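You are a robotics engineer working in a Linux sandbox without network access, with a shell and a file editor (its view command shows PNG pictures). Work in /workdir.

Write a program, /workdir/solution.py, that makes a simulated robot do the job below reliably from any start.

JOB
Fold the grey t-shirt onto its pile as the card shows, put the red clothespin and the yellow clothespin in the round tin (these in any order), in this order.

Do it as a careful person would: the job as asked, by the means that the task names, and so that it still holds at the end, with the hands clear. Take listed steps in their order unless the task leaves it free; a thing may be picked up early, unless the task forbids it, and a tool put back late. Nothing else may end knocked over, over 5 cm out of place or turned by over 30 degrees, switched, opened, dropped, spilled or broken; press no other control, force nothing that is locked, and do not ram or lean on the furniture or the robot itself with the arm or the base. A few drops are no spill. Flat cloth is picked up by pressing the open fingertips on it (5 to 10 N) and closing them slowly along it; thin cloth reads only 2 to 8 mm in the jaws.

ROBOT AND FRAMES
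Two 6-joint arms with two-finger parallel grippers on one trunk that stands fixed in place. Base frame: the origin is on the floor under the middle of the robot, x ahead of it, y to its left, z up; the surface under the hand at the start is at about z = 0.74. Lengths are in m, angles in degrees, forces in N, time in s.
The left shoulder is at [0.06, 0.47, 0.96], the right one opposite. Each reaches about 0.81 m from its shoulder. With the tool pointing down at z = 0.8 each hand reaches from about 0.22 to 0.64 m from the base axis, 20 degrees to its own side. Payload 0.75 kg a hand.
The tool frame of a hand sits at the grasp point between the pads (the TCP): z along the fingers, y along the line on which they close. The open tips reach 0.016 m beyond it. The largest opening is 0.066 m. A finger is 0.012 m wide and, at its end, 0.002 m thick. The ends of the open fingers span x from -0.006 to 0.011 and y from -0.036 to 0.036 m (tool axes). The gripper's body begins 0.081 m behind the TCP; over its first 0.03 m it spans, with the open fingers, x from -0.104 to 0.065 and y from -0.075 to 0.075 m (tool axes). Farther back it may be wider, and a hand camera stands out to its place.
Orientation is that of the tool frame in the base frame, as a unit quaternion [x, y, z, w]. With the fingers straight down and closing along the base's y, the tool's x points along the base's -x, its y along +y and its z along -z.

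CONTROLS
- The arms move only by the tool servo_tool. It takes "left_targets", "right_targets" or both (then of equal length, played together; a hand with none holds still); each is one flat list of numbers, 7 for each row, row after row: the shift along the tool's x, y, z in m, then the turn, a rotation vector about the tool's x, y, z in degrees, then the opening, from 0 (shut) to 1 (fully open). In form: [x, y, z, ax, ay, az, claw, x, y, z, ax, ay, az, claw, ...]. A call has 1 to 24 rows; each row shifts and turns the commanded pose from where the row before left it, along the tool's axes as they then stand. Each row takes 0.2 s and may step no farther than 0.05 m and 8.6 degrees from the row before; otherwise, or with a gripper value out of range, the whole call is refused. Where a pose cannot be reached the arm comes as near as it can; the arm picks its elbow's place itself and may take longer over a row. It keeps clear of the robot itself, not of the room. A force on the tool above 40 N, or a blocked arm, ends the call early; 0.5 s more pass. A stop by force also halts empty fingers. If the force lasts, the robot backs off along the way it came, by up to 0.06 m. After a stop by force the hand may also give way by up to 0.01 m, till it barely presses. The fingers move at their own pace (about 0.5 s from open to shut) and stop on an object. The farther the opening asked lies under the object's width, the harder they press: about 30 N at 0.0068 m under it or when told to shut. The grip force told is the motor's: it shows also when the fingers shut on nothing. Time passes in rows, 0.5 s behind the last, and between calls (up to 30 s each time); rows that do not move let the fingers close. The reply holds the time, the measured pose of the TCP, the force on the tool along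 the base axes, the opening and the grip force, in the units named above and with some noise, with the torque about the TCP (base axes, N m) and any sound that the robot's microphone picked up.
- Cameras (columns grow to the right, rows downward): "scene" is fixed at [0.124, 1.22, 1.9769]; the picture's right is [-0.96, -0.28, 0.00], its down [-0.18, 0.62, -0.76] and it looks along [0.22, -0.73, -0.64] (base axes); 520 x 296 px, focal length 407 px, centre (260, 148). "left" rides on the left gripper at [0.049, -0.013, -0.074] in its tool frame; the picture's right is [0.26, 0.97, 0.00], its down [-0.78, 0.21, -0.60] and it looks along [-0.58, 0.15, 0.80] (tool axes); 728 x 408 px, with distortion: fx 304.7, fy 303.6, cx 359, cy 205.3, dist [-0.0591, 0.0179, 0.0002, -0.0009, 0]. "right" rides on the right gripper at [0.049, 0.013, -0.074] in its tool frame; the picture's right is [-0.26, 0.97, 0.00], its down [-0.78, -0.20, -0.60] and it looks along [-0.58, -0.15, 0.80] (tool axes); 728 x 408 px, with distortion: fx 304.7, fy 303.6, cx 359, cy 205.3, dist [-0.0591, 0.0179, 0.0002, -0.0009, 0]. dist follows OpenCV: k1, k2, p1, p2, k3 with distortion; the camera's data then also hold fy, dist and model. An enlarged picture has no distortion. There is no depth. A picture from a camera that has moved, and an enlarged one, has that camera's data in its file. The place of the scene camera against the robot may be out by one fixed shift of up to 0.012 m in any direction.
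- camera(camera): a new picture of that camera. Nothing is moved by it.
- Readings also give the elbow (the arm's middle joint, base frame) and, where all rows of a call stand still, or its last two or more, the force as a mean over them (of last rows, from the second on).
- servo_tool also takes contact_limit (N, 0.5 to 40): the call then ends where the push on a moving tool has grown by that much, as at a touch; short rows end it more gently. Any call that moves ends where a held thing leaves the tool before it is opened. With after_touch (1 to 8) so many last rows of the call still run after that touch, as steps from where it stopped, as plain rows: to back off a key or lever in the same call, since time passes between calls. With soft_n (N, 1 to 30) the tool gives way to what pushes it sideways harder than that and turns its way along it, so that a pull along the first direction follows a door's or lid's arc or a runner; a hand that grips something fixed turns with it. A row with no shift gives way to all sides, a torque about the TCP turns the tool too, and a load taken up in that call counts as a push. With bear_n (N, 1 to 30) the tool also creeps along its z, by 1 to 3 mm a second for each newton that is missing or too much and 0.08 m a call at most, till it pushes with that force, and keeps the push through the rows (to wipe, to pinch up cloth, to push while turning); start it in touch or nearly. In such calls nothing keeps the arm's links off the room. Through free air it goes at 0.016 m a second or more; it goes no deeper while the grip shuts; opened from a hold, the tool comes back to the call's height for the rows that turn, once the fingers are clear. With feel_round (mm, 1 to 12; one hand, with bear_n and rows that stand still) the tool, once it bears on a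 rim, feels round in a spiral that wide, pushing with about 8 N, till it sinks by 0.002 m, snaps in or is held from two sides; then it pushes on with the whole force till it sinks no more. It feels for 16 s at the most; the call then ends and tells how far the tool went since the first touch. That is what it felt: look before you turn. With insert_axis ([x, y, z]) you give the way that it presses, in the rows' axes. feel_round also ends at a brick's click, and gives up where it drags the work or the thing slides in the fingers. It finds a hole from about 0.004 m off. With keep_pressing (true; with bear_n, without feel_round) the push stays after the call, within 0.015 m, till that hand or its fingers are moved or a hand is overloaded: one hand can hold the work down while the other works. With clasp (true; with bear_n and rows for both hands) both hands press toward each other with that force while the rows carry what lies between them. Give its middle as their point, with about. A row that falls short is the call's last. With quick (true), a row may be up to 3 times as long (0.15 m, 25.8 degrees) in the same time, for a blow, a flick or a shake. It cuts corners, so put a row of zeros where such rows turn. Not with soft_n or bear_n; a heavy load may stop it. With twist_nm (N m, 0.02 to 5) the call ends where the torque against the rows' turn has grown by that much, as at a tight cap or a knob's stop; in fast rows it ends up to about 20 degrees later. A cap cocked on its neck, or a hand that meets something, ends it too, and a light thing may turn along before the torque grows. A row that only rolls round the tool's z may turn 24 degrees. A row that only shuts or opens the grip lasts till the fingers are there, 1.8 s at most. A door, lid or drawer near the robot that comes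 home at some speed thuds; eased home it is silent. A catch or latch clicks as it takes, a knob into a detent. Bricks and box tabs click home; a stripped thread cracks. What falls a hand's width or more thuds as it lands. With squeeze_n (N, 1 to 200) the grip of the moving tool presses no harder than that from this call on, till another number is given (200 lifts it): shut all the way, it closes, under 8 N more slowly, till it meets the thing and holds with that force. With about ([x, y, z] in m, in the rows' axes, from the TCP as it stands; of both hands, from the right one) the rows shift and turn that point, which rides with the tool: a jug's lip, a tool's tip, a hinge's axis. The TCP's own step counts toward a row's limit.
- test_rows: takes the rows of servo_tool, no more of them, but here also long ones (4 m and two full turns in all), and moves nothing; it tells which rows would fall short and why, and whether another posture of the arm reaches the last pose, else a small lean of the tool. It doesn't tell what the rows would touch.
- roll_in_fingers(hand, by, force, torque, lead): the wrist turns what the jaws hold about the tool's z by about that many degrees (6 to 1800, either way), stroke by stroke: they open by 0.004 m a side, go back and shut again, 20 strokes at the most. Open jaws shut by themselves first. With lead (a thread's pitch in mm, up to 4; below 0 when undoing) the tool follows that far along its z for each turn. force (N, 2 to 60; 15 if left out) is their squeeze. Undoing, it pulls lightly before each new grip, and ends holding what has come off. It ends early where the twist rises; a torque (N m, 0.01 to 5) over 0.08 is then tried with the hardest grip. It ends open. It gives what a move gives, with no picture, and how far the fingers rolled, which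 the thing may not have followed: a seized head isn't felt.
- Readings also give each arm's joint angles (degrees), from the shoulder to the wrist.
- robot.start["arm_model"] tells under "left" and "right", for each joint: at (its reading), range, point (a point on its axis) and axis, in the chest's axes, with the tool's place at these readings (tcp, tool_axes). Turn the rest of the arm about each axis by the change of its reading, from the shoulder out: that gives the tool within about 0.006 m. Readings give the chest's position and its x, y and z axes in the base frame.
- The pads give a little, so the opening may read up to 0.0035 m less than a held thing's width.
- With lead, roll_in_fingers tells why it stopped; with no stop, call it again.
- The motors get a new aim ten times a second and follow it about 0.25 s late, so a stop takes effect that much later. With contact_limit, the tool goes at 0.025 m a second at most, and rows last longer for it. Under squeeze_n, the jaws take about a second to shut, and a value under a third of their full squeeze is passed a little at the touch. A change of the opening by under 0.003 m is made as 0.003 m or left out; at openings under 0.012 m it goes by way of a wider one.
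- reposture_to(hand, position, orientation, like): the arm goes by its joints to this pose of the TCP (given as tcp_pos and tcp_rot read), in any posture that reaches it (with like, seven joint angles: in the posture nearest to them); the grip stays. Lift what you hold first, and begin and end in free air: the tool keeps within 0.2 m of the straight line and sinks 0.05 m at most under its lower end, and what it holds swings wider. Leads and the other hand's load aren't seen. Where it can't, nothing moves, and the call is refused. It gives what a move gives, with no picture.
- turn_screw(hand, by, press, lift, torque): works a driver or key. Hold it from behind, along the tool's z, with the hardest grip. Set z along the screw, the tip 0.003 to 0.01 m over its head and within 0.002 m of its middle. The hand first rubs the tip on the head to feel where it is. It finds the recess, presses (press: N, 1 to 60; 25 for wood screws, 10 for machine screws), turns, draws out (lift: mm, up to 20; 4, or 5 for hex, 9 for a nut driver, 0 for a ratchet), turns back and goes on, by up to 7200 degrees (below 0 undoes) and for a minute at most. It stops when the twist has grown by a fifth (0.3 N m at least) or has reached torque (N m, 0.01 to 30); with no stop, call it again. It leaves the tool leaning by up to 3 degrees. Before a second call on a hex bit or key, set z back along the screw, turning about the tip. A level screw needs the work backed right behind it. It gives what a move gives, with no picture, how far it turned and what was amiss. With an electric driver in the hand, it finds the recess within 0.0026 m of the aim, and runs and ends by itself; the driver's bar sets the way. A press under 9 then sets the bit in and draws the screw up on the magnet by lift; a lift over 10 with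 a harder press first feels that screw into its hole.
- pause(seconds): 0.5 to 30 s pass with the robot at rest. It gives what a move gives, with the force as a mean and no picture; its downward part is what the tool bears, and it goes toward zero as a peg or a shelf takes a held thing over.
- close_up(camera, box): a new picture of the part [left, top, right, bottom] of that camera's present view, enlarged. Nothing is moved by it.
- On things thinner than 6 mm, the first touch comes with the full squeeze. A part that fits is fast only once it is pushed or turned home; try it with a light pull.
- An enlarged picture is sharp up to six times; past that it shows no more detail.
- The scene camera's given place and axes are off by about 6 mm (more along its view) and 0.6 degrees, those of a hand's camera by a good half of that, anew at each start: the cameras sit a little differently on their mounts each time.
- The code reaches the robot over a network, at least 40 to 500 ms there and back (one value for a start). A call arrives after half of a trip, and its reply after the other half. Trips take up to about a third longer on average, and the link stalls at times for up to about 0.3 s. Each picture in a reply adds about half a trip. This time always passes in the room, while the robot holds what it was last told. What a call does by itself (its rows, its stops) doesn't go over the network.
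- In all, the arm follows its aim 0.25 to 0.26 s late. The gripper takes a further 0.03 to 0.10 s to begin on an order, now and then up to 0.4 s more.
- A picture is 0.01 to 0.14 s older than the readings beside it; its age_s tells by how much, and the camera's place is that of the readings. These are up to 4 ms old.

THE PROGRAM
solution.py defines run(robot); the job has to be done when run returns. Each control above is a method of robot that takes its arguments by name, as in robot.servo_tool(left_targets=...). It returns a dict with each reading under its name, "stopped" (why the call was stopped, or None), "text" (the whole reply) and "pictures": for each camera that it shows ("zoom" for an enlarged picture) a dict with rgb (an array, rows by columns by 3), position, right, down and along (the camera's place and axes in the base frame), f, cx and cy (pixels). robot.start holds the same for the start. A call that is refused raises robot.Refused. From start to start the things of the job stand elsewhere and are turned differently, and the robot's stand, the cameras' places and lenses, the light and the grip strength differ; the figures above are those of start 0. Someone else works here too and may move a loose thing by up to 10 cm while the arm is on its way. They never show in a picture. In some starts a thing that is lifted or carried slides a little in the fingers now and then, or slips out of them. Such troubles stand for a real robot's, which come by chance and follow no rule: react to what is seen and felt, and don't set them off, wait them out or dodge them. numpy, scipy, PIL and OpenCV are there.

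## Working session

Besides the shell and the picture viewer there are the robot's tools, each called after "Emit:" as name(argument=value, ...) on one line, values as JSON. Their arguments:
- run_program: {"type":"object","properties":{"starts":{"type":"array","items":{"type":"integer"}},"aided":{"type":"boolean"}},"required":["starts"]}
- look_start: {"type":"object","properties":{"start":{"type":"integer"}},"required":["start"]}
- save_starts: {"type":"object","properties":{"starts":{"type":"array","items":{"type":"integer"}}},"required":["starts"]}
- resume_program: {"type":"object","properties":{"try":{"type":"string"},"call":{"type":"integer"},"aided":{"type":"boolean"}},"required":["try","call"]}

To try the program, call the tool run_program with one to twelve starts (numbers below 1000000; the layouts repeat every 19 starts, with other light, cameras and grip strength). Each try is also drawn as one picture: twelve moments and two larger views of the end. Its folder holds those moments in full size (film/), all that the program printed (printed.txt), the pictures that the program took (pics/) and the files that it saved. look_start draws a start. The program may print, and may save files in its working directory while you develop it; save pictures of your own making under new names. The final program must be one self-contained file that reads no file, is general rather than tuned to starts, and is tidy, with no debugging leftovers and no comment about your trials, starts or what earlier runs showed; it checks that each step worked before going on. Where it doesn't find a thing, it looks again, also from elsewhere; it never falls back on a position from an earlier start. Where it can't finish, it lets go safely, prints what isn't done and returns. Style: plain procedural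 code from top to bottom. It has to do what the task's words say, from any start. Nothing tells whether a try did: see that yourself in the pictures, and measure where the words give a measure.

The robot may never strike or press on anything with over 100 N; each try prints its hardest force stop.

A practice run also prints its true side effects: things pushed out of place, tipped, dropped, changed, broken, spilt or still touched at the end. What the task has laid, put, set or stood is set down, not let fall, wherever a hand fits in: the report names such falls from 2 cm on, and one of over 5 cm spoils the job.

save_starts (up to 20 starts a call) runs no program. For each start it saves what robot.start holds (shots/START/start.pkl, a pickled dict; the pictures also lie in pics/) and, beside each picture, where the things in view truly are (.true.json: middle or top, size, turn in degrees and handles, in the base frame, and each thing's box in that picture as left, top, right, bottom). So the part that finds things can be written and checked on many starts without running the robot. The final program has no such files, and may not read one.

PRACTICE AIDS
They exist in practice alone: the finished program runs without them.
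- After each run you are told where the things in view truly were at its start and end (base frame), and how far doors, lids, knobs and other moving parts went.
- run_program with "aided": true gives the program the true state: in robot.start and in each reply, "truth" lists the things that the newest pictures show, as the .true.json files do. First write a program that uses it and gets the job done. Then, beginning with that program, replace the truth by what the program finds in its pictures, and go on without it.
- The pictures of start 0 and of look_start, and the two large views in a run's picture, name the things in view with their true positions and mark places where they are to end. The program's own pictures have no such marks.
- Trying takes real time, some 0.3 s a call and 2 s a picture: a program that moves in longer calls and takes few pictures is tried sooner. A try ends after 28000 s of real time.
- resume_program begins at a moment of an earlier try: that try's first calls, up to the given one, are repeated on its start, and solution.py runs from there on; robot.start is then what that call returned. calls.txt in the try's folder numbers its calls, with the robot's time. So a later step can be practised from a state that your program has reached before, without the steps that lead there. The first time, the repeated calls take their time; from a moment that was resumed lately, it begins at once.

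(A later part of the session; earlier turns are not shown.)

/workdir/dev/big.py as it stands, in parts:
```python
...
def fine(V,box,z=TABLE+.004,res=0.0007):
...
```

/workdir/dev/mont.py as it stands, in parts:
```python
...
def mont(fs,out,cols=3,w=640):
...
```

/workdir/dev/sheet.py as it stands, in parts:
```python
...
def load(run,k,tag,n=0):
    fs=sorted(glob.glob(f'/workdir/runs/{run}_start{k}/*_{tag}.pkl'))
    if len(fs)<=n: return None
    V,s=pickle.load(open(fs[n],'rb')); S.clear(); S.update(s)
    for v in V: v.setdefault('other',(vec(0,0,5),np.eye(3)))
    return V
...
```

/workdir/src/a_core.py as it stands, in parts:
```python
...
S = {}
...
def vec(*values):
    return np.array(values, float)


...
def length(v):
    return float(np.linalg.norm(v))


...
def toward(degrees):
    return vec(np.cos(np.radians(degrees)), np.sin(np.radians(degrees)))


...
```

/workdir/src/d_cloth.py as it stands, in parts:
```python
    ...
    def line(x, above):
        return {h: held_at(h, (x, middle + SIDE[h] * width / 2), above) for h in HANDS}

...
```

```bash
cd /workdir; cat dev/seq.py dev/big.py dev/big2.py dev/mont.py dev/mkres.py dev/res.py; ls dev runs | head -150; ls runs/014_start1
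```

```text
"""seq.py run starts [w] [first] [count]: all 'see' charts of runs, one row a start"""
import sys; sys.path.insert(0,'/workdir/dev')
from sheet import *
run,ks=sys.argv[1],sys.argv[2].split(','); w=int(sys.argv[3]) if len(sys.argv)>3 else 240
a=int(sys.argv[4]) if len(sys.argv)>4 else 1; n=int(sys.argv[5]) if len(sys.argv)>5 else 8
ims=[]
for k in ks:
    fs=sorted(glob.glob(f'/workdir/runs/{run}_start{k}/*_see.pkl'))
    for i in range(a,a+n):
        im=tile(run,k,'see',i,box=(.17,.75,-.34,.38))
        if i<len(fs): cv2.putText(im,'#'+os.path.basename(fs[i])[:3],(3,40),0,0.7,(0,0,255),2)
        ims.append(im)
mont(ims,'/workdir/v/a.png',int(sys.argv[6]) if len(sys.argv)>6 else n,w)
import sys; sys.path.insert(0,'/workdir/dev')
from sheet import *
def fine(V,box,z=TABLE+.004,res=0.0007):
    X,Y=np.meshgrid(np.arange(box[1],box[0],-res),np.arange(box[3],box[2],-res),indexing='ij'); P=np.dstack([X,Y,X*0+z]); best=np.full(X.shape,9.); out=np.zeros(X.shape+(3,),np.uint8)
    for v in V:
        px,place=pixels_of(v,P); sl=np.hypot(X-place[0],Y-place[1])/(place[2]-z); ok=(cv2.remap(v['clear'],px,None,cv2.INTER_NEAREST)>0)&(sl<best)
        out[ok]=cv2.remap(v['picture']['rgb'],px,None,cv2.INTER_CUBIC)[ok]; best[ok]=sl[ok]
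    out=(255*(out/255)**0.6).astype(np.uint8)[...,::-1].copy()
    for x in np.arange(np.ceil(box[0]/.05)*.05,box[1],.05):
        for y in np.arange(np.ceil(box[2]/.05)*.05,box[3],.05): cv2.circle(out,(int((box[3]-y)/res),int((box[1]-x)/res)),1,(0,0,255),-1)
        cv2.putText(out,'%.2f'%x,(0,int((box[1]-x)/res)+4),0,.4,(255,0,0),1)
    for y in np.arange(np.ceil(box[2]/.05)*.05,box[3],.05): cv2.putText(out,'%.2f'%y,(int((box[3]-y)/res)-14,10),0,.4,(255,0,0),1)
    return out
if __name__=='__main__':
    ims=[]
    for a in sys.argv[1:]:
        r,k,t,*n=a.split(':'); ims.append(fine(load(r,k,t,int(n[0]) if n else 0),(.18,.72,-.3,.34)))
    mont(ims,'/workdir/v/a.png',2,ims[0].shape[1])
import sys; sys.path.insert(0,'/workdir/dev')
from big import *
box=eval(sys.argv[1]); res=float(sys.argv[2]); cols=int(sys.argv[3]); ims=[]
for a in sys.argv[4:]:
    r,k,t,*n=a.split(':'); V=load(r,k,t,int(n[0]) if n else 0)
    if V is None: continue
    b=box
    if len(box)==1:
        sh=find_shirt(V); m=GRID[sh['mask']].mean(0) if t!='pile' else S['pile']['middle']; b=(m[0]-box[0],m[0]+box[0],m[1]-box[0],m[1]+box[0])
    im=fine(V,b,res=res,z=TABLE+(.004 if t!='pile' else .055))
    tt=[t for t in S.get('truth',[]) if t['name']=='grey t-shirt']
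    if tt and 'own_corners' in tt[0]:
        for p,col in zip(tt[0]['own_corners']+[tt[0]['neck']],[(255,0,0),(0,0,255),(0,200,255),(255,120,0),(0,255,0)]): cv2.circle(im,(int((b[3]-p[1])/res),int((b[1]-p[0])/res)),4,col[::-1],-1)
    cv2.putText(im,a,(40,30),0,.6,(0,0,255),2); ims.append(im)
mont(ims,'/workdir/v/a.png',cols,ims[0].shape[1])
import sys,cv2,numpy as np,glob,os
def mont(fs,out,cols=3,w=640):
    ims=[]
    for f in fs:
        im=cv2.imread(f) if isinstance(f,str) else f
        if im is None: continue
        im=cv2.resize(im,(w,int(round(w*im.shape[0]/im.shape[1]))),interpolation=cv2.INTER_AREA if im.shape[1]>w else cv2.INTER_CUBIC)
        if isinstance(f,str): cv2.putText(im,f.replace('runs/','').replace('pics/','').replace('.png','').replace('/workdir/',''),(3,13),0,0.45,(0,255,0),1,cv2.LINE_AA)
        ims.append(im)
    H=max(i.shape[0] for i in ims)
    ims=[np.pad(i,((0,H-i.shape[0]),(0,0),(0,0))) for i in ims]
    while len(ims)%cols: ims.append(ims[0]*0)
    cv2.imwrite(out,np.vstack([np.hstack(ims[i:i+cols]) for i in range(0,len(ims),cols)]))
if __name__=='__main__':
    mont(sys.argv[3:],'/workdir/v/a.png',int(sys.argv[1]),int(sys.argv[2]))
"""mkres.py run:start:call ... -> dev/states.py (state of the program at the look that ends with that call)"""
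import sys,pickle,zlib,base64
out={}
for a in sys.argv[1:]:
    r,k,c=a.split(':'); views,st=pickle.load(open(f'/workdir/runs/{r}_start{k}/{int(c):03d}_see.pkl','rb'))
    st.pop('truth',None)
    t=float([l for l in open(f'/workdir/runs/{r}_start{k}/calls.txt')][int(c)-1].split()[1])
    out[int(k),t]=base64.b64encode(zlib.compress(pickle.dumps(st)))
open('/workdir/dev/states.py','w').write('STATES = '+repr(out)+'\n')
print({k:len(v) for k,v in out.items()})
def restore(robot):
    import zlib, base64
    key = min([k for k in STATES if k[0] == startno()], key=lambda k: abs(k[1] - robot.start["t"]))
    S.clear(); S.update(pickle.loads(zlib.decompress(base64.b64decode(STATES[key])))); S.update(robot=robot, reply=robot.start)
    note("restored", key, os.getcwd(), time.strftime("%H:%M:%S"))
def runno():
    return int(os.path.basename(os.getcwd())[:3])
def run(robot):
    try:
        restore(robot); experiment()
    except Exception:
        import traceback
        note(traceback.format_exc()); print("EXC")
    finally:
        note("end", time.strftime("%H:%M:%S")); dump()
dev:
__pycache__
base.py
big.py
big2.py
build.sh
cal1.py
cal2.py
cal3.py
cal4.py
cal5.py
cal6.py
dbg.py
exp1.py
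exp2.py
exp3.py
fake.py
fake2.py
fk2.py
fk3.py
fr.py
ld.py
masks.pkl
mkres.py
mont.py
obs.pkl
ov.py
ov2.py
ov3.py
ov4.py
pinerr.py
res.py
seq.py
sheet.py
states.py
sv.py
t_fit.py
t_fit2.py
t_map.py
t_off.py
t_park.py
t_tin.py
tl.py
var1.py
vis.py
wrap.py
x_air.py

runs:
002_start3
003_start0
003_start15
003_start18
004_start0
004_start1
004_start11
004_start12
004_start13
004_start15
004_start16
004_start18
004_start4
004_start6
004_start8
004_start9
005_start0
005_start1
005_start10
005_start11
005_start2
005_start3
005_start4
005_start5
005_start6
005_start7
005_start8
005_start9
006_start12
006_start13
006_start14
006_start15
006_start16
006_start17
006_start18
007_start0
007_start1
007_start10
007_start11
007_start2
007_start3
007_start4
007_start5
007_start6
007_start7
008_start2
009_start0
009_start1
009_start10
009_start11
009_start14
009_start15
009_start17
009_start18
009_start2
009_start4
009_start5
009_start8
010_start0
010_start1
010_start11
010_start14
010_start15
010_start18
010_start2
010_start3
010_start4
010_start6
010_start7
010_start8
011_start7
012_start18
013_start0
013_start1
013_start11
013_start14
013_start15
013_start18
013_start2
013_start3
013_start4
013_start6
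013_start7
013_start8
014_start0
014_start1
014_start11
014_start12
014_start15
014_start17
014_start2
014_start3
014_start4
014_start6
014_start7
014_start9
030_see.pkl
079_see.pkl
086_see.pkl
092_hang.jpg
094_see.pkl
097_hang.jpg
099_hang.jpg
103_see.pkl
107_hang.jpg
113_see.pkl
118_hang.jpg
120_see.pkl
123_hang.jpg
125_hang.jpg
129_see.pkl
135_hang.jpg
141_see.pkl
147_hang.jpg
149_release.jpg
153_see.pkl
154_flat.jpg
159_release.jpg
163_see.pkl
164_flat.jpg
168_release.jpg
172_see.pkl
173_flat.jpg
178_hang.jpg
182_release.jpg
189_pile.pkl
190_pile.jpg
199_pile.pkl
200_pile.jpg
calls.txt
film
film.png
log.pkl
notes.txt
pics
printed.txt
solution.py
```

```bash
cd /workdir; python dev/seq.py 014 0,15,1,2,3,11 330 3 4
```

```text
(no output)
```

View /workdir/v/a.png

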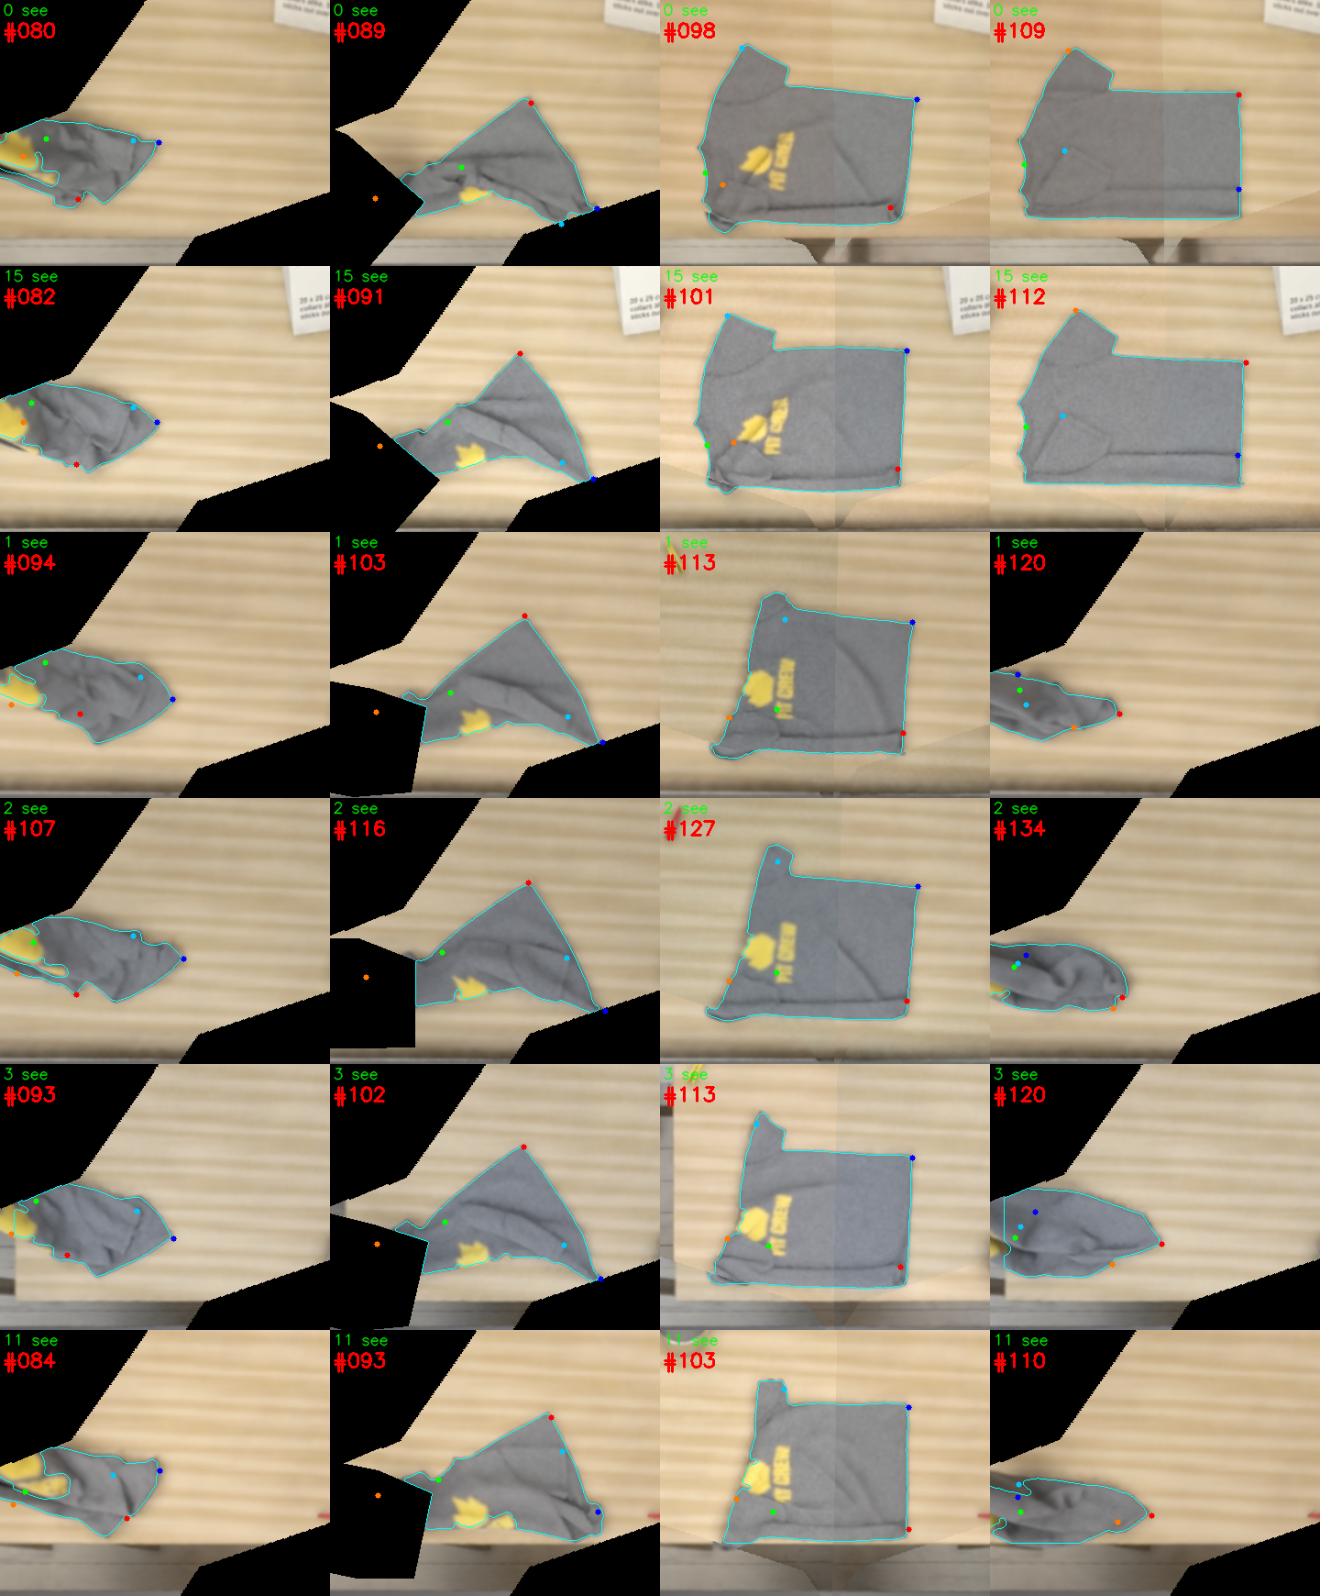

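```bash
cd /workdir; for k in 0 6 7 9 15 1 2 3 4 11 17 12; do echo "== $k"; awk '/> take_from_heap/{c++} c==1' runs/014_start$k/notes.txt | grep -E "pinch|lay|far_corner" | head -7 | sed -e 's/array//g' -e 's/np.float64//g' | cut -c1-250; done
```

```text
== 0
#68 t=112 real=214 pinch (0.6, 6.0, 0.0) real 58 [('left', ([0.5539, 0.0885]), 13, 'lean', 15, 'op', 0.0052, 3.2, 'tips', ([0.549 , 0.0863, 0.7637]))]
#75 t=134 real=384 pinch (0.6, 6.0, 0.0) real 118 [('left', ([0.4635, 0.2239]), 139, 'lean', 1, 'op', 0.0035, 30.2, 'tips', ([0.4557, 0.225 , 0.7586]))]
#83 t=157 real=694 pinch (0.6, 6.0, 0.0) real 183 [('right', ([0.4221, 0.0612]), 165, 'lean', 18, 'op', 0.0052, 4.9, 'tips', ([0.4204, 0.0621, 0.7667]))]
#86 t=164 real=784 lay (0.411404470468517, (0.24, 0.31), (0.019999999999999997)) True apart 0.406 [(0.0032, [3.7, -2.5, 3.5]), (0.0052, [2.2, 2.0, 2.3])]
#89 t=171 real=874 > far_corner
#89 t=171 real=874 < far_corner ('hem', (0.007791548461374265))
#91 t=184 real=1020 pinch (0.6, 6.0, 0.0) real 146 [('right', ([ 0.5123, -0.0447]), 101, 'lean', 12, 'op', 0.0029, 30.2, 'tips', ([ 0.5117, -0.0417,  0.7708]))]
== 6
#78 t=138 real=329 pinch (0.6, 6.0, 0.0) real 144 [('right', ([ 0.4502, -0.0799]), 175, 'lean', 2, 'op', 0.0043, 2.8, 'tips', ([ 0.4448, -0.0838,  0.7529]))]
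#86 t=158 real=430 pinch (0.6, 6.0, 0.0) real 50 [('left', ([0.4492, 0.0142]), -13, 'lean', 6, 'op', 0.0031, 24.9, 'tips', ([0.4473, 0.0137, 0.7658]))]
#94 t=183 real=743 pinch (0.6, 6.0, 0.0) real 173 [('right', ([ 0.3877, -0.    ]), -179, 'lean', 1, 'op', 0.0043, 24.6, 'tips', ([ 0.386 , -0.0007,  0.768 ]))]
#97 t=190 real=836 lay (0.4527831879809481, (0.24, 0.31), (0.019999999999999997)) True apart 0.446 [(0.0027, [2.1, -1.1, 4.2]), (0.0035, [0.9, 1.7, 4.7])]
#100 t=198 real=925 > far_corner
#100 t=198 real=925 < far_corner ('hem', (0.006749967284255175))
#102 t=211 real=1079 pinch (0.6, 6.0, 0.0) real 154 [('right', ([ 0.5342, -0.0508]), 92, 'lean', 18, 'op', 0.0031, 25.0, 'tips', ([ 0.5316, -0.0461,  0.7703]))]
== 7
#101 t=192 real=425 pinch (0.6, 6.0, 0.0) real 142 [('right', ([ 0.5206, -0.1053]), 166, 'lean', 1, 'op', 0.0032, 33.0, 'tips', ([ 0.5156, -0.1141,  0.7495]))]
#109 t=217 real=606 pinch (0.6, 6.0, 0.0) real 116 [('left', ([0.4524, 0.0212]), -17, 'lean', 6, 'op', 0.0036, 7.9, 'tips', ([0.4468, 0.024 , 0.7618]))]
#118 t=242 real=877 pinch (0.6, 6.0, 0.0) real 147 [('right', ([0.4105, 0.0213]), -165, 'lean', 7, 'op', 0.0029, 33.0, 'tips', ([0.4079, 0.0114, 0.7473]))]
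#121 t=249 real=969 lay (0.4381331360763071, (0.24, 0.31), (0.019999999999999997)) True apart 0.441 [(0.0035, [2.0, -2.9, 3.0]), (0.0027, [0.5, 1.8, 4.0])]
#125 t=258 real=1039 > far_corner
#125 t=258 real=1039 < far_corner ('hem', (0.007178320952329665))
#127 t=267 real=1132 pinch (0.6, 6.0, 0.0) real 93 [('right', ([ 0.5284, -0.0499]), 99, 'lean', 14, 'op', 0.0035, 33.2, 'tips', ([ 0.5229, -0.0562,  0.7503]))]
== 9
#68 t=124 real=277 pinch (0.6, 6.0, 0.0) real 120 [('right', ([ 0.5019, -0.04  ]), 170, 'lean', 12, 'op', 0.0047, 3.9, 'tips', ([ 0.498 , -0.0412,  0.7601]))]
#77 t=146 real=389 pinch (0.6, 6.0, 0.0) real 62 [('left', ([0.4619, 0.0332]), -22, 'lean', 8, 'op', 0.0032, 33.3, 'tips', ([0.4602, 0.0328, 0.758 ]))]
#85 t=171 real=712 pinch (0.6, 6.0, 0.0) real 176 [('right', ([0.3793, 0.0279]), 155, 'lean', 3, 'op', 0.0043, 33.3, 'tips', ([0.3804, 0.0298, 0.7695]))]
#88 t=178 real=858 lay (0.4364155509817223, (0.24, 0.31), (0.019999999999999997)) True apart 0.425 [(0.0029, [2.0, -1.6, 4.6]), (0.004, [3.1, 2.2, 4.9])]
#91 t=185 real=948 > far_corner
#91 t=185 real=948 < far_corner ('hem', (0.004660494185739582))
#93 t=199 real=1082 pinch (0.6, 6.0, 0.0) real 135 [('right', ([ 0.552 , -0.0548]), 97, 'lean', 21, 'op', 0.0029, 28.9, 'tips', ([ 0.5511, -0.0487,  0.7669]))]
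== 15
#69 t=133 real=270 pinch (0.6, 6.0, 0.0) real 116 [('left', ([ 0.431 , -0.0318]), 8, 'lean', 11, 'op', 0.0053, 2.2, 'tips', ([ 0.4309, -0.0298,  0.7652]))]
#77 t=161 real=423 pinch (0.6, 6.0, 0.0) real 101 [('left', ([0.4515, 0.1   ]), -41, 'lean', 2, 'op', 0.0034, 21.0, 'tips', ([0.4492, 0.1031, 0.7592]))]
#85 t=187 real=728 pinch (0.6, 6.0, 0.0) real 163 [('right', ([0.398 , 0.0579]), 165, 'lean', 12, 'op', 0.0031, 20.5, 'tips', ([0.3962, 0.0577, 0.769 ]))]
#88 t=194 real=820 lay (0.415478874368456, (0.24, 0.31), (0.019999999999999997)) True apart 0.406 [(0.0034, [4.5, -3.6, -0.5]), (0.0031, [2.3, 2.8, 5.1])]
#91 t=202 real=914 > far_corner
#91 t=202 real=914 < far_corner ('hem', (0.007615313950730918))
#93 t=216 real=1071 pinch (0.6, 6.0, 0.0) real 157 [('right', ([ 0.532 , -0.0318]), 99, 'lean', 20, 'op', 0.0031, 20.9, 'tips', ([ 0.5302, -0.0361,  0.7612]))]
== 1
#81 t=141 real=249 pinch (0.6, 6.0, 0.0) real 55 [('right', ([ 0.5038, -0.1436]), 169, 'lean', 2, 'op', 0.0034, 31.8, 'tips', ([ 0.4991, -0.1457,  0.7581]))]
#89 t=165 real=399 pinch (0.6, 6.0, 0.0) real 99 [('left', ([0.4517, 0.0097]), -10, 'lean', 9, 'op', 0.0029, 32.7, 'tips', ([0.45  , 0.0087, 0.7663]))]
#97 t=188 real=692 pinch (0.6, 6.0, 0.0) real 178 [('right', ([0.3827, 0.0255]), 168, 'lean', 2, 'op', 0.0041, 5.6, 'tips', ([0.3814, 0.024 , 0.7629]))]
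#100 t=194 real=783 lay (0.43592003525721684, (0.24, 0.31), (0.019999999999999997)) True apart 0.429 [(0.0029, [1.3, -1.5, 4.2]), (0.0038, [3.7, 4.6, 1.3])]
#103 t=201 real=870 > far_corner
#103 t=201 real=870 < far_corner ('hem', (0.006434783186397492))
#105 t=215 real=999 pinch (0.6, 6.0, 0.0) real 129 [('right', ([ 0.5364, -0.0437]), 109, 'lean', 17, 'op', 0.0029, 33.0, 'tips', ([ 0.5335, -0.0443,  0.7635]))]
== 2
#95 t=182 real=361 pinch (0.6, 6.0, 0.0) real 117 [('right', ([ 0.5326, -0.1559]), 155, 'lean', 1, 'op', 0.0034, 23.0, 'tips', ([ 0.5289, -0.1581,  0.7613]))]
#102 t=206 real=584 pinch (0.6, 6.0, 0.0) real 135 [('left', ([0.4577, 0.0078]), 0, 'lean', 9, 'op', 0.003, 22.5, 'tips', ([0.457 , 0.0034, 0.7701]))]
#110 t=227 real=851 pinch (0.6, 6.0, 0.0) real 111 [('right', ([0.3986, 0.006 ]), 178, 'lean', 0, 'op', 0.0034, 23.2, 'tips', ([0.3991, 0.0077, 0.7712]))]
#113 t=234 real=937 lay (0.45033793028598923, (0.24, 0.31), (0.019999999999999997)) True apart 0.440 [(0.0029, [1.9, -0.6, 3.8]), (0.0033, [1.5, 1.3, 4.0])]
#116 t=241 real=1012 > far_corner
#116 t=241 real=1012 < far_corner ('hem', (0.007752150894941809))
#119 t=251 real=1115 pinch (0.6, 6.0, 0.0) real 103 [('right', ([ 0.5386, -0.0509]), 97, 'lean', 20, 'op', 0.0032, 22.8, 'tips', ([ 0.538 , -0.0525,  0.7575]))]
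== 3
#79 t=147 real=268 pinch (0.6, 6.0, 0.0) real 91 [('right', ([ 0.5906, -0.2227]), 160, 'lean', 1, 'op', 0.0049, 2.6, 'tips', ([ 0.5888, -0.2234,  0.7619]))]
#88 t=169 real=387 pinch (0.6, 6.0, 0.0) real 62 [('left', ([0.453 , 0.0147]), -14, 'lean', 10, 'op', 0.003, 21.6, 'tips', ([0.4501, 0.0153, 0.7565]))]
#96 t=188 real=616 pinch (0.6, 6.0, 0.0) real 114 [('right', ([0.3763, 0.0291]), 163, 'lean', 2, 'op', 0.0027, 23.5, 'tips', ([0.3766, 0.026 , 0.7638]))]
#99 t=195 real=698 lay (0.4337998473219966, (0.24, 0.31), (0.019999999999999997)) True apart 0.426 [(0.003, [2.2, -2.1, 4.5]), (0.0022, [1.8, 2.0, 4.5])]
#102 t=202 real=774 > far_corner
#102 t=202 real=774 < far_corner ('hem', (0.0066885583833001935))
#105 t=211 real=877 pinch (0.6, 6.0, 0.0) real 103 [('right', ([ 0.5444, -0.0361]), 110, 'lean', 23, 'op', 0.0032, 22.7, 'tips', ([ 0.5429, -0.0365,  0.7575]))]
== 4
#80 t=157 real=274 pinch (0.6, 6.0, 0.0) real 62 [('right', ([ 0.5372, -0.2075]), 168, 'lean', 2, 'op', 0.0031, 33.0, 'tips', ([ 0.5317, -0.2109,  0.7563]))]
#87 t=177 real=394 pinch (0.6, 6.0, 0.0) real 62 [('left', ([0.4606, 0.0091]), 4, 'lean', 9, 'op', 0.0031, 32.4, 'tips', ([0.4574, 0.0096, 0.7654]))]
#95 t=202 real=694 pinch (0.6, 6.0, 0.0) real 185 [('right', ([0.353 , 0.0451]), 150, 'lean', 2, 'op', 0.0041, 32.8, 'tips', ([0.3505, 0.0401, 0.7575]))]
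#98 t=210 real=798 lay (0.4233824249020793, (0.24, 0.31), (-0.06899999999999903)) True apart 0.421 [(0.0031, [5.1, -6.1, -1.4]), (0.0037, [2.2, 3.0, 0.6])]
#101 t=216 real=874 > far_corner
#101 t=216 real=874 < far_corner ('hem', (0.0041559959336694196))
#103 t=225 real=966 pinch (0.6, 6.0, 0.0) real 92 [('right', ([ 0.5385, -0.1352]), 77, 'lean', 0, 'op', 0.0031, 33.0, 'tips', ([ 0.5383, -0.1344,  0.7684]))]
== 11
#71 t=132 real=248 pinch (0.6, 6.0, 0.0) real 76 [('right', ([ 0.6063, -0.1459]), 156, 'lean', 21, 'op', 0.0032, 33.5, 'tips', ([ 0.6054, -0.1453,  0.7578]))]
#79 t=152 real=358 pinch (0.6, 6.0, 0.0) real 52 [('left', ([0.4781, 0.0331]), -11, 'lean', 9, 'op', 0.0032, 32.6, 'tips', ([0.4727, 0.0375, 0.7572]))]
#87 t=172 real=608 pinch (0.6, 6.0, 0.0) real 134 [('right', ([0.4192, 0.0588]), 161, 'lean', 17, 'op', 0.0042, 33.0, 'tips', ([0.4186, 0.0544, 0.7581]))]
#90 t=179 real=709 lay (0.4117208810545245, (0.24, 0.31), (0.019999999999999997)) True apart 0.408 [(0.0029, [2.2, -1.2, 4.7]), (0.0038, [0.8, 1.2, 4.9])]
#93 t=186 real=789 > far_corner
#93 t=186 real=789 < far_corner ('hem', (0.009756187804495603))
#95 t=200 real=921 pinch (0.6, 6.0, 0.0) real 132 [('right', ([ 0.5449, -0.0897]), 93, 'lean', 12, 'op', 0.0029, 32.9, 'tips', ([ 0.5451, -0.0914,  0.7676]))]
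== 17
#111 t=204 real=430 pinch (0.6, 6.0, 0.0) real 132 [('right', ([ 0.5123, -0.12  ]), -179, 'lean', 0, 'op', 0.0034, 32.5, 'tips', ([ 0.513 , -0.118 ,  0.7734]))]
#118 t=226 real=619 pinch (0.6, 6.0, 0.0) real 114 [('left', ([0.4625, 0.0159]), -8, 'lean', 9, 'op', 0.0029, 33.1, 'tips', ([0.4595, 0.0163, 0.7651]))]
#126 t=250 real=877 pinch (0.6, 6.0, 0.0) real 138 [('right', ([0.418, 0.04 ]), 170, 'lean', 12, 'op', 0.0067, 7.8, 'tips', ([0.4172, 0.0385, 0.7712]))]
#129 t=257 real=958 lay (0.42524372904880947, (0.24, 0.31), (0.019999999999999997)) True apart 0.415 [(0.0029, [2.8, -1.1, 4.2]), (0.0065, [3.1, 2.5, 1.8])]
#132 t=264 real=1029 > far_corner
#132 t=264 real=1029 < far_corner ('hem', (0.012102780020929198))
#134 t=271 real=1110 pinch (0.6, 6.0, 0.0) real 81 [('right', ([ 0.526 , -0.0708]), 85, 'lean', 12, 'op', 0.0032, 32.7, 'tips', ([ 0.5228, -0.0698,  0.7687]))]
== 12
#75 t=125 real=237 pinch (0.6, 6.0, 0.0) real 76 [('right', ([ 0.5488, -0.012 ]), 155, 'lean', 29, 'op', 0.0032, 32.8, 'tips', ([ 0.5461, -0.0112,  0.7576]))]
#84 t=145 real=368 pinch (0.6, 6.0, 0.0) real 50 [('left', ([0.4663, 0.0339]), -19, 'lean', 6, 'op', 0.0034, 33.1, 'tips', ([0.4631, 0.0372, 0.7551]))]
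#93 t=174 real=711 pinch (0.6, 6.0, 0.0) real 223 [('right', ([0.3678, 0.0376]), -169, 'lean', 2, 'op', 0.0043, 32.8, 'tips', ([0.3672, 0.0328, 0.7636]))]
#96 t=182 real=803 lay (0.4298728930617423, (0.24, 0.31), (0.019999999999999997)) True apart 0.426 [(0.003, [1.7, -0.6, 3.5]), (0.0042, [2.5, 1.1, 3.8])]
#100 t=190 real=888 > far_corner
#100 t=190 real=888 < far_corner ('other sleeve', (0.007495062668425413))
#105 t=214 real=1096 pinch (0.6, 6.0, 0.0) real 193 [('left', ([ 0.5032, -0.0187]), 23, 'lean', 27, 'op', 0.0034, 33.3, 'tips', ([ 0.5003, -0.0192,  0.7566])), ('right', ([ 0.3027, -0.1965]), 168, 'lean', 2, 'op', 0.005, 33.1, 'tips', ([ 0.3008, -0.1
```

```bash
cd /workdir; fs=""; for k in 0 6 7 9 15 1 2 3 4 11 17; do f=$(ls runs/014_start$k/*_hang.jpg | sed -n 4p); fs="$fs $f"; done; python dev/mont.py 4 480 $fs
```

```text
(no output)
```

View /workdir/v/a.png

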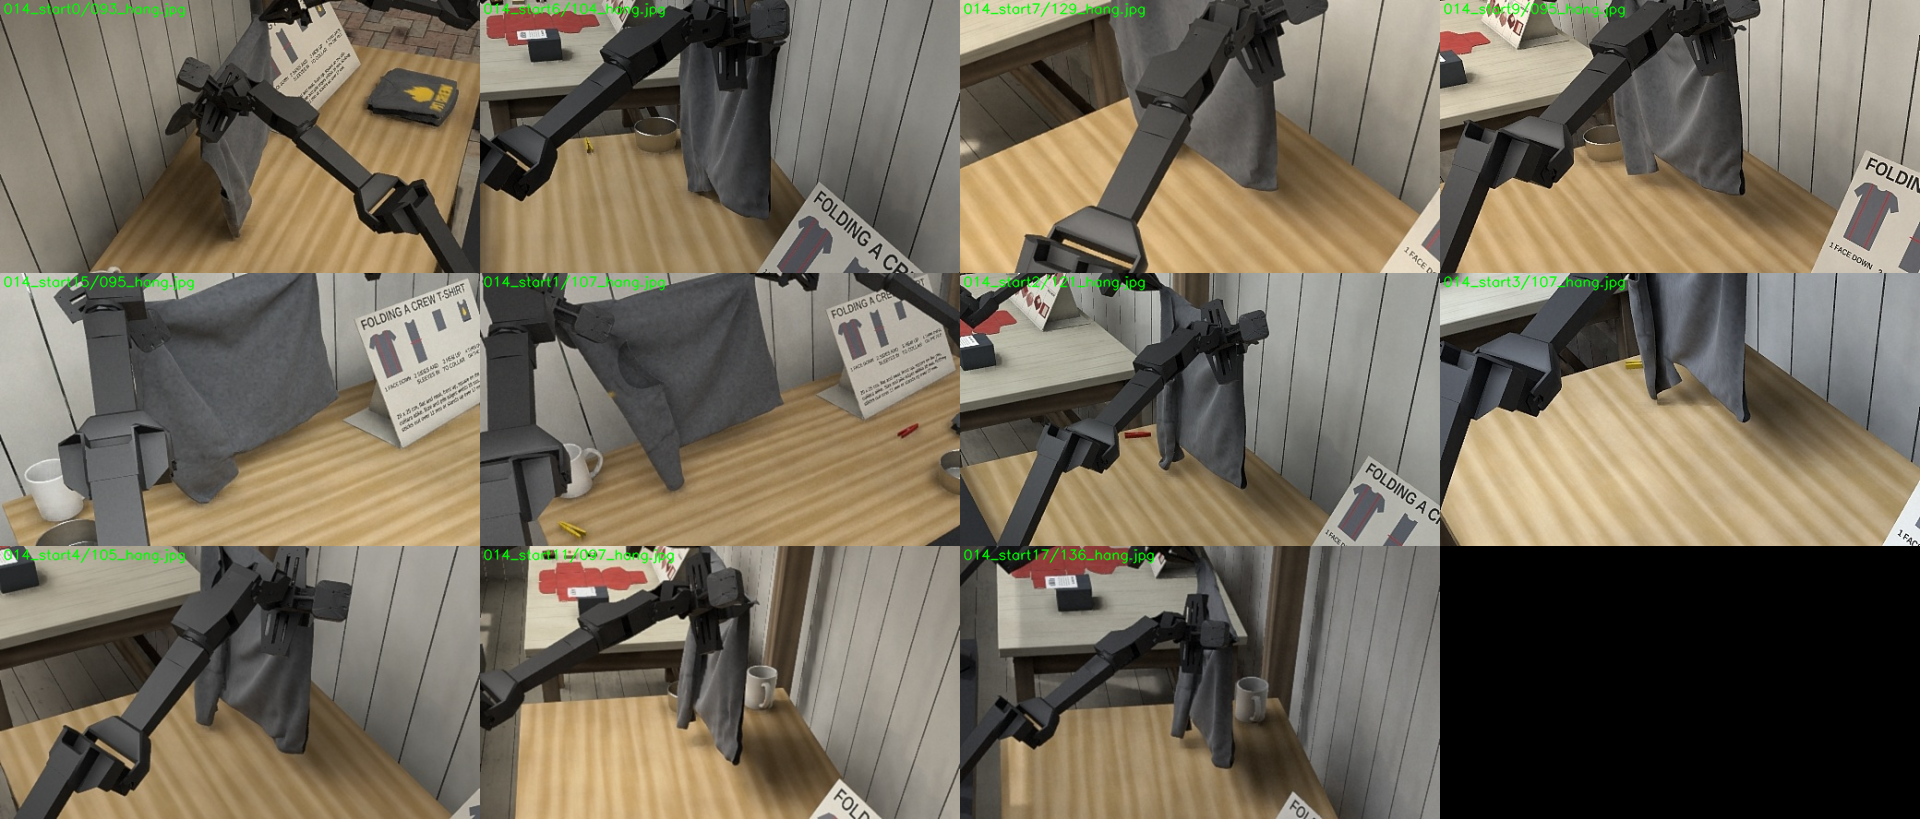

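```bash
cd /workdir; cat > /tmp/p1.py <<'E'
import sys; sys.path.insert(0,'/workdir/dev')
from big import *
import re
ims=[]
for k in '0 15 9 7 6 12 3 11 1 17 2 4'.split():
    V=load('014',k,'see',2)
    ls=[l for l in open(f'/workdir/runs/014_start{k}/notes.txt') if ' pinch ' in l]
    l=ls[1]
    m=re.search(r"array\(\[ *([-\d.]+) *, *([-\d.]+) *\]\), (-?\d+)",l); xy=vec(float(m[1]),float(m[2])); c=float(m[3])
    b=(xy[0]-.16,xy[0]+.12,xy[1]-.16,xy[1]+.12); res=.0006
    im=fine(V,b,res=res)
    P=lambda p:(int((b[3]-p[1])/res),int((b[1]-p[0])/res))
    cv2.line(im,P(xy-.02*toward(c)),P(xy+.02*toward(c)),(0,0,255),2)
    tt=[t for t in S.get('truth',[]) if t['name']=='grey t-shirt']
    for p,col in zip(tt[0]['own_corners']+[tt[0]['neck']],[(255,0,0),(0,0,255),(0,200,255),(255,120,0),(0,255,0)]): cv2.circle(im,P(p),4,col[::-1],-1)
    print(k,c,[round(length(vec(*p[:2])-xy),3) for p in (tt[0]['own_corners'][3],tt[0]['neck'])])
    cv2.putText(im,k,(40,30),0,.8,(0,0,255),2); ims.append(im)
mont(ims,'/workdir/v/a.png',4,ims[0].shape[1])
E
python /tmp/p1.py
```

```text
0 139.0 [0.093, 0.182]
15 -41.0 [0.095, 0.117]
9 -22.0 [0.1, 0.104]
7 -17.0 [0.093, 0.132]
6 -13.0 [0.101, 0.113]
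12 -19.0 [0.102, 0.11]
3 -14.0 [0.105, 0.168]
11 -11.0 [0.1, 0.109]
1 -10.0 [0.103, 0.128]
17 -8.0 [0.107, 0.108]
2 0.0 [0.106, 0.134]
4 4.0 [0.103, 0.12]
```

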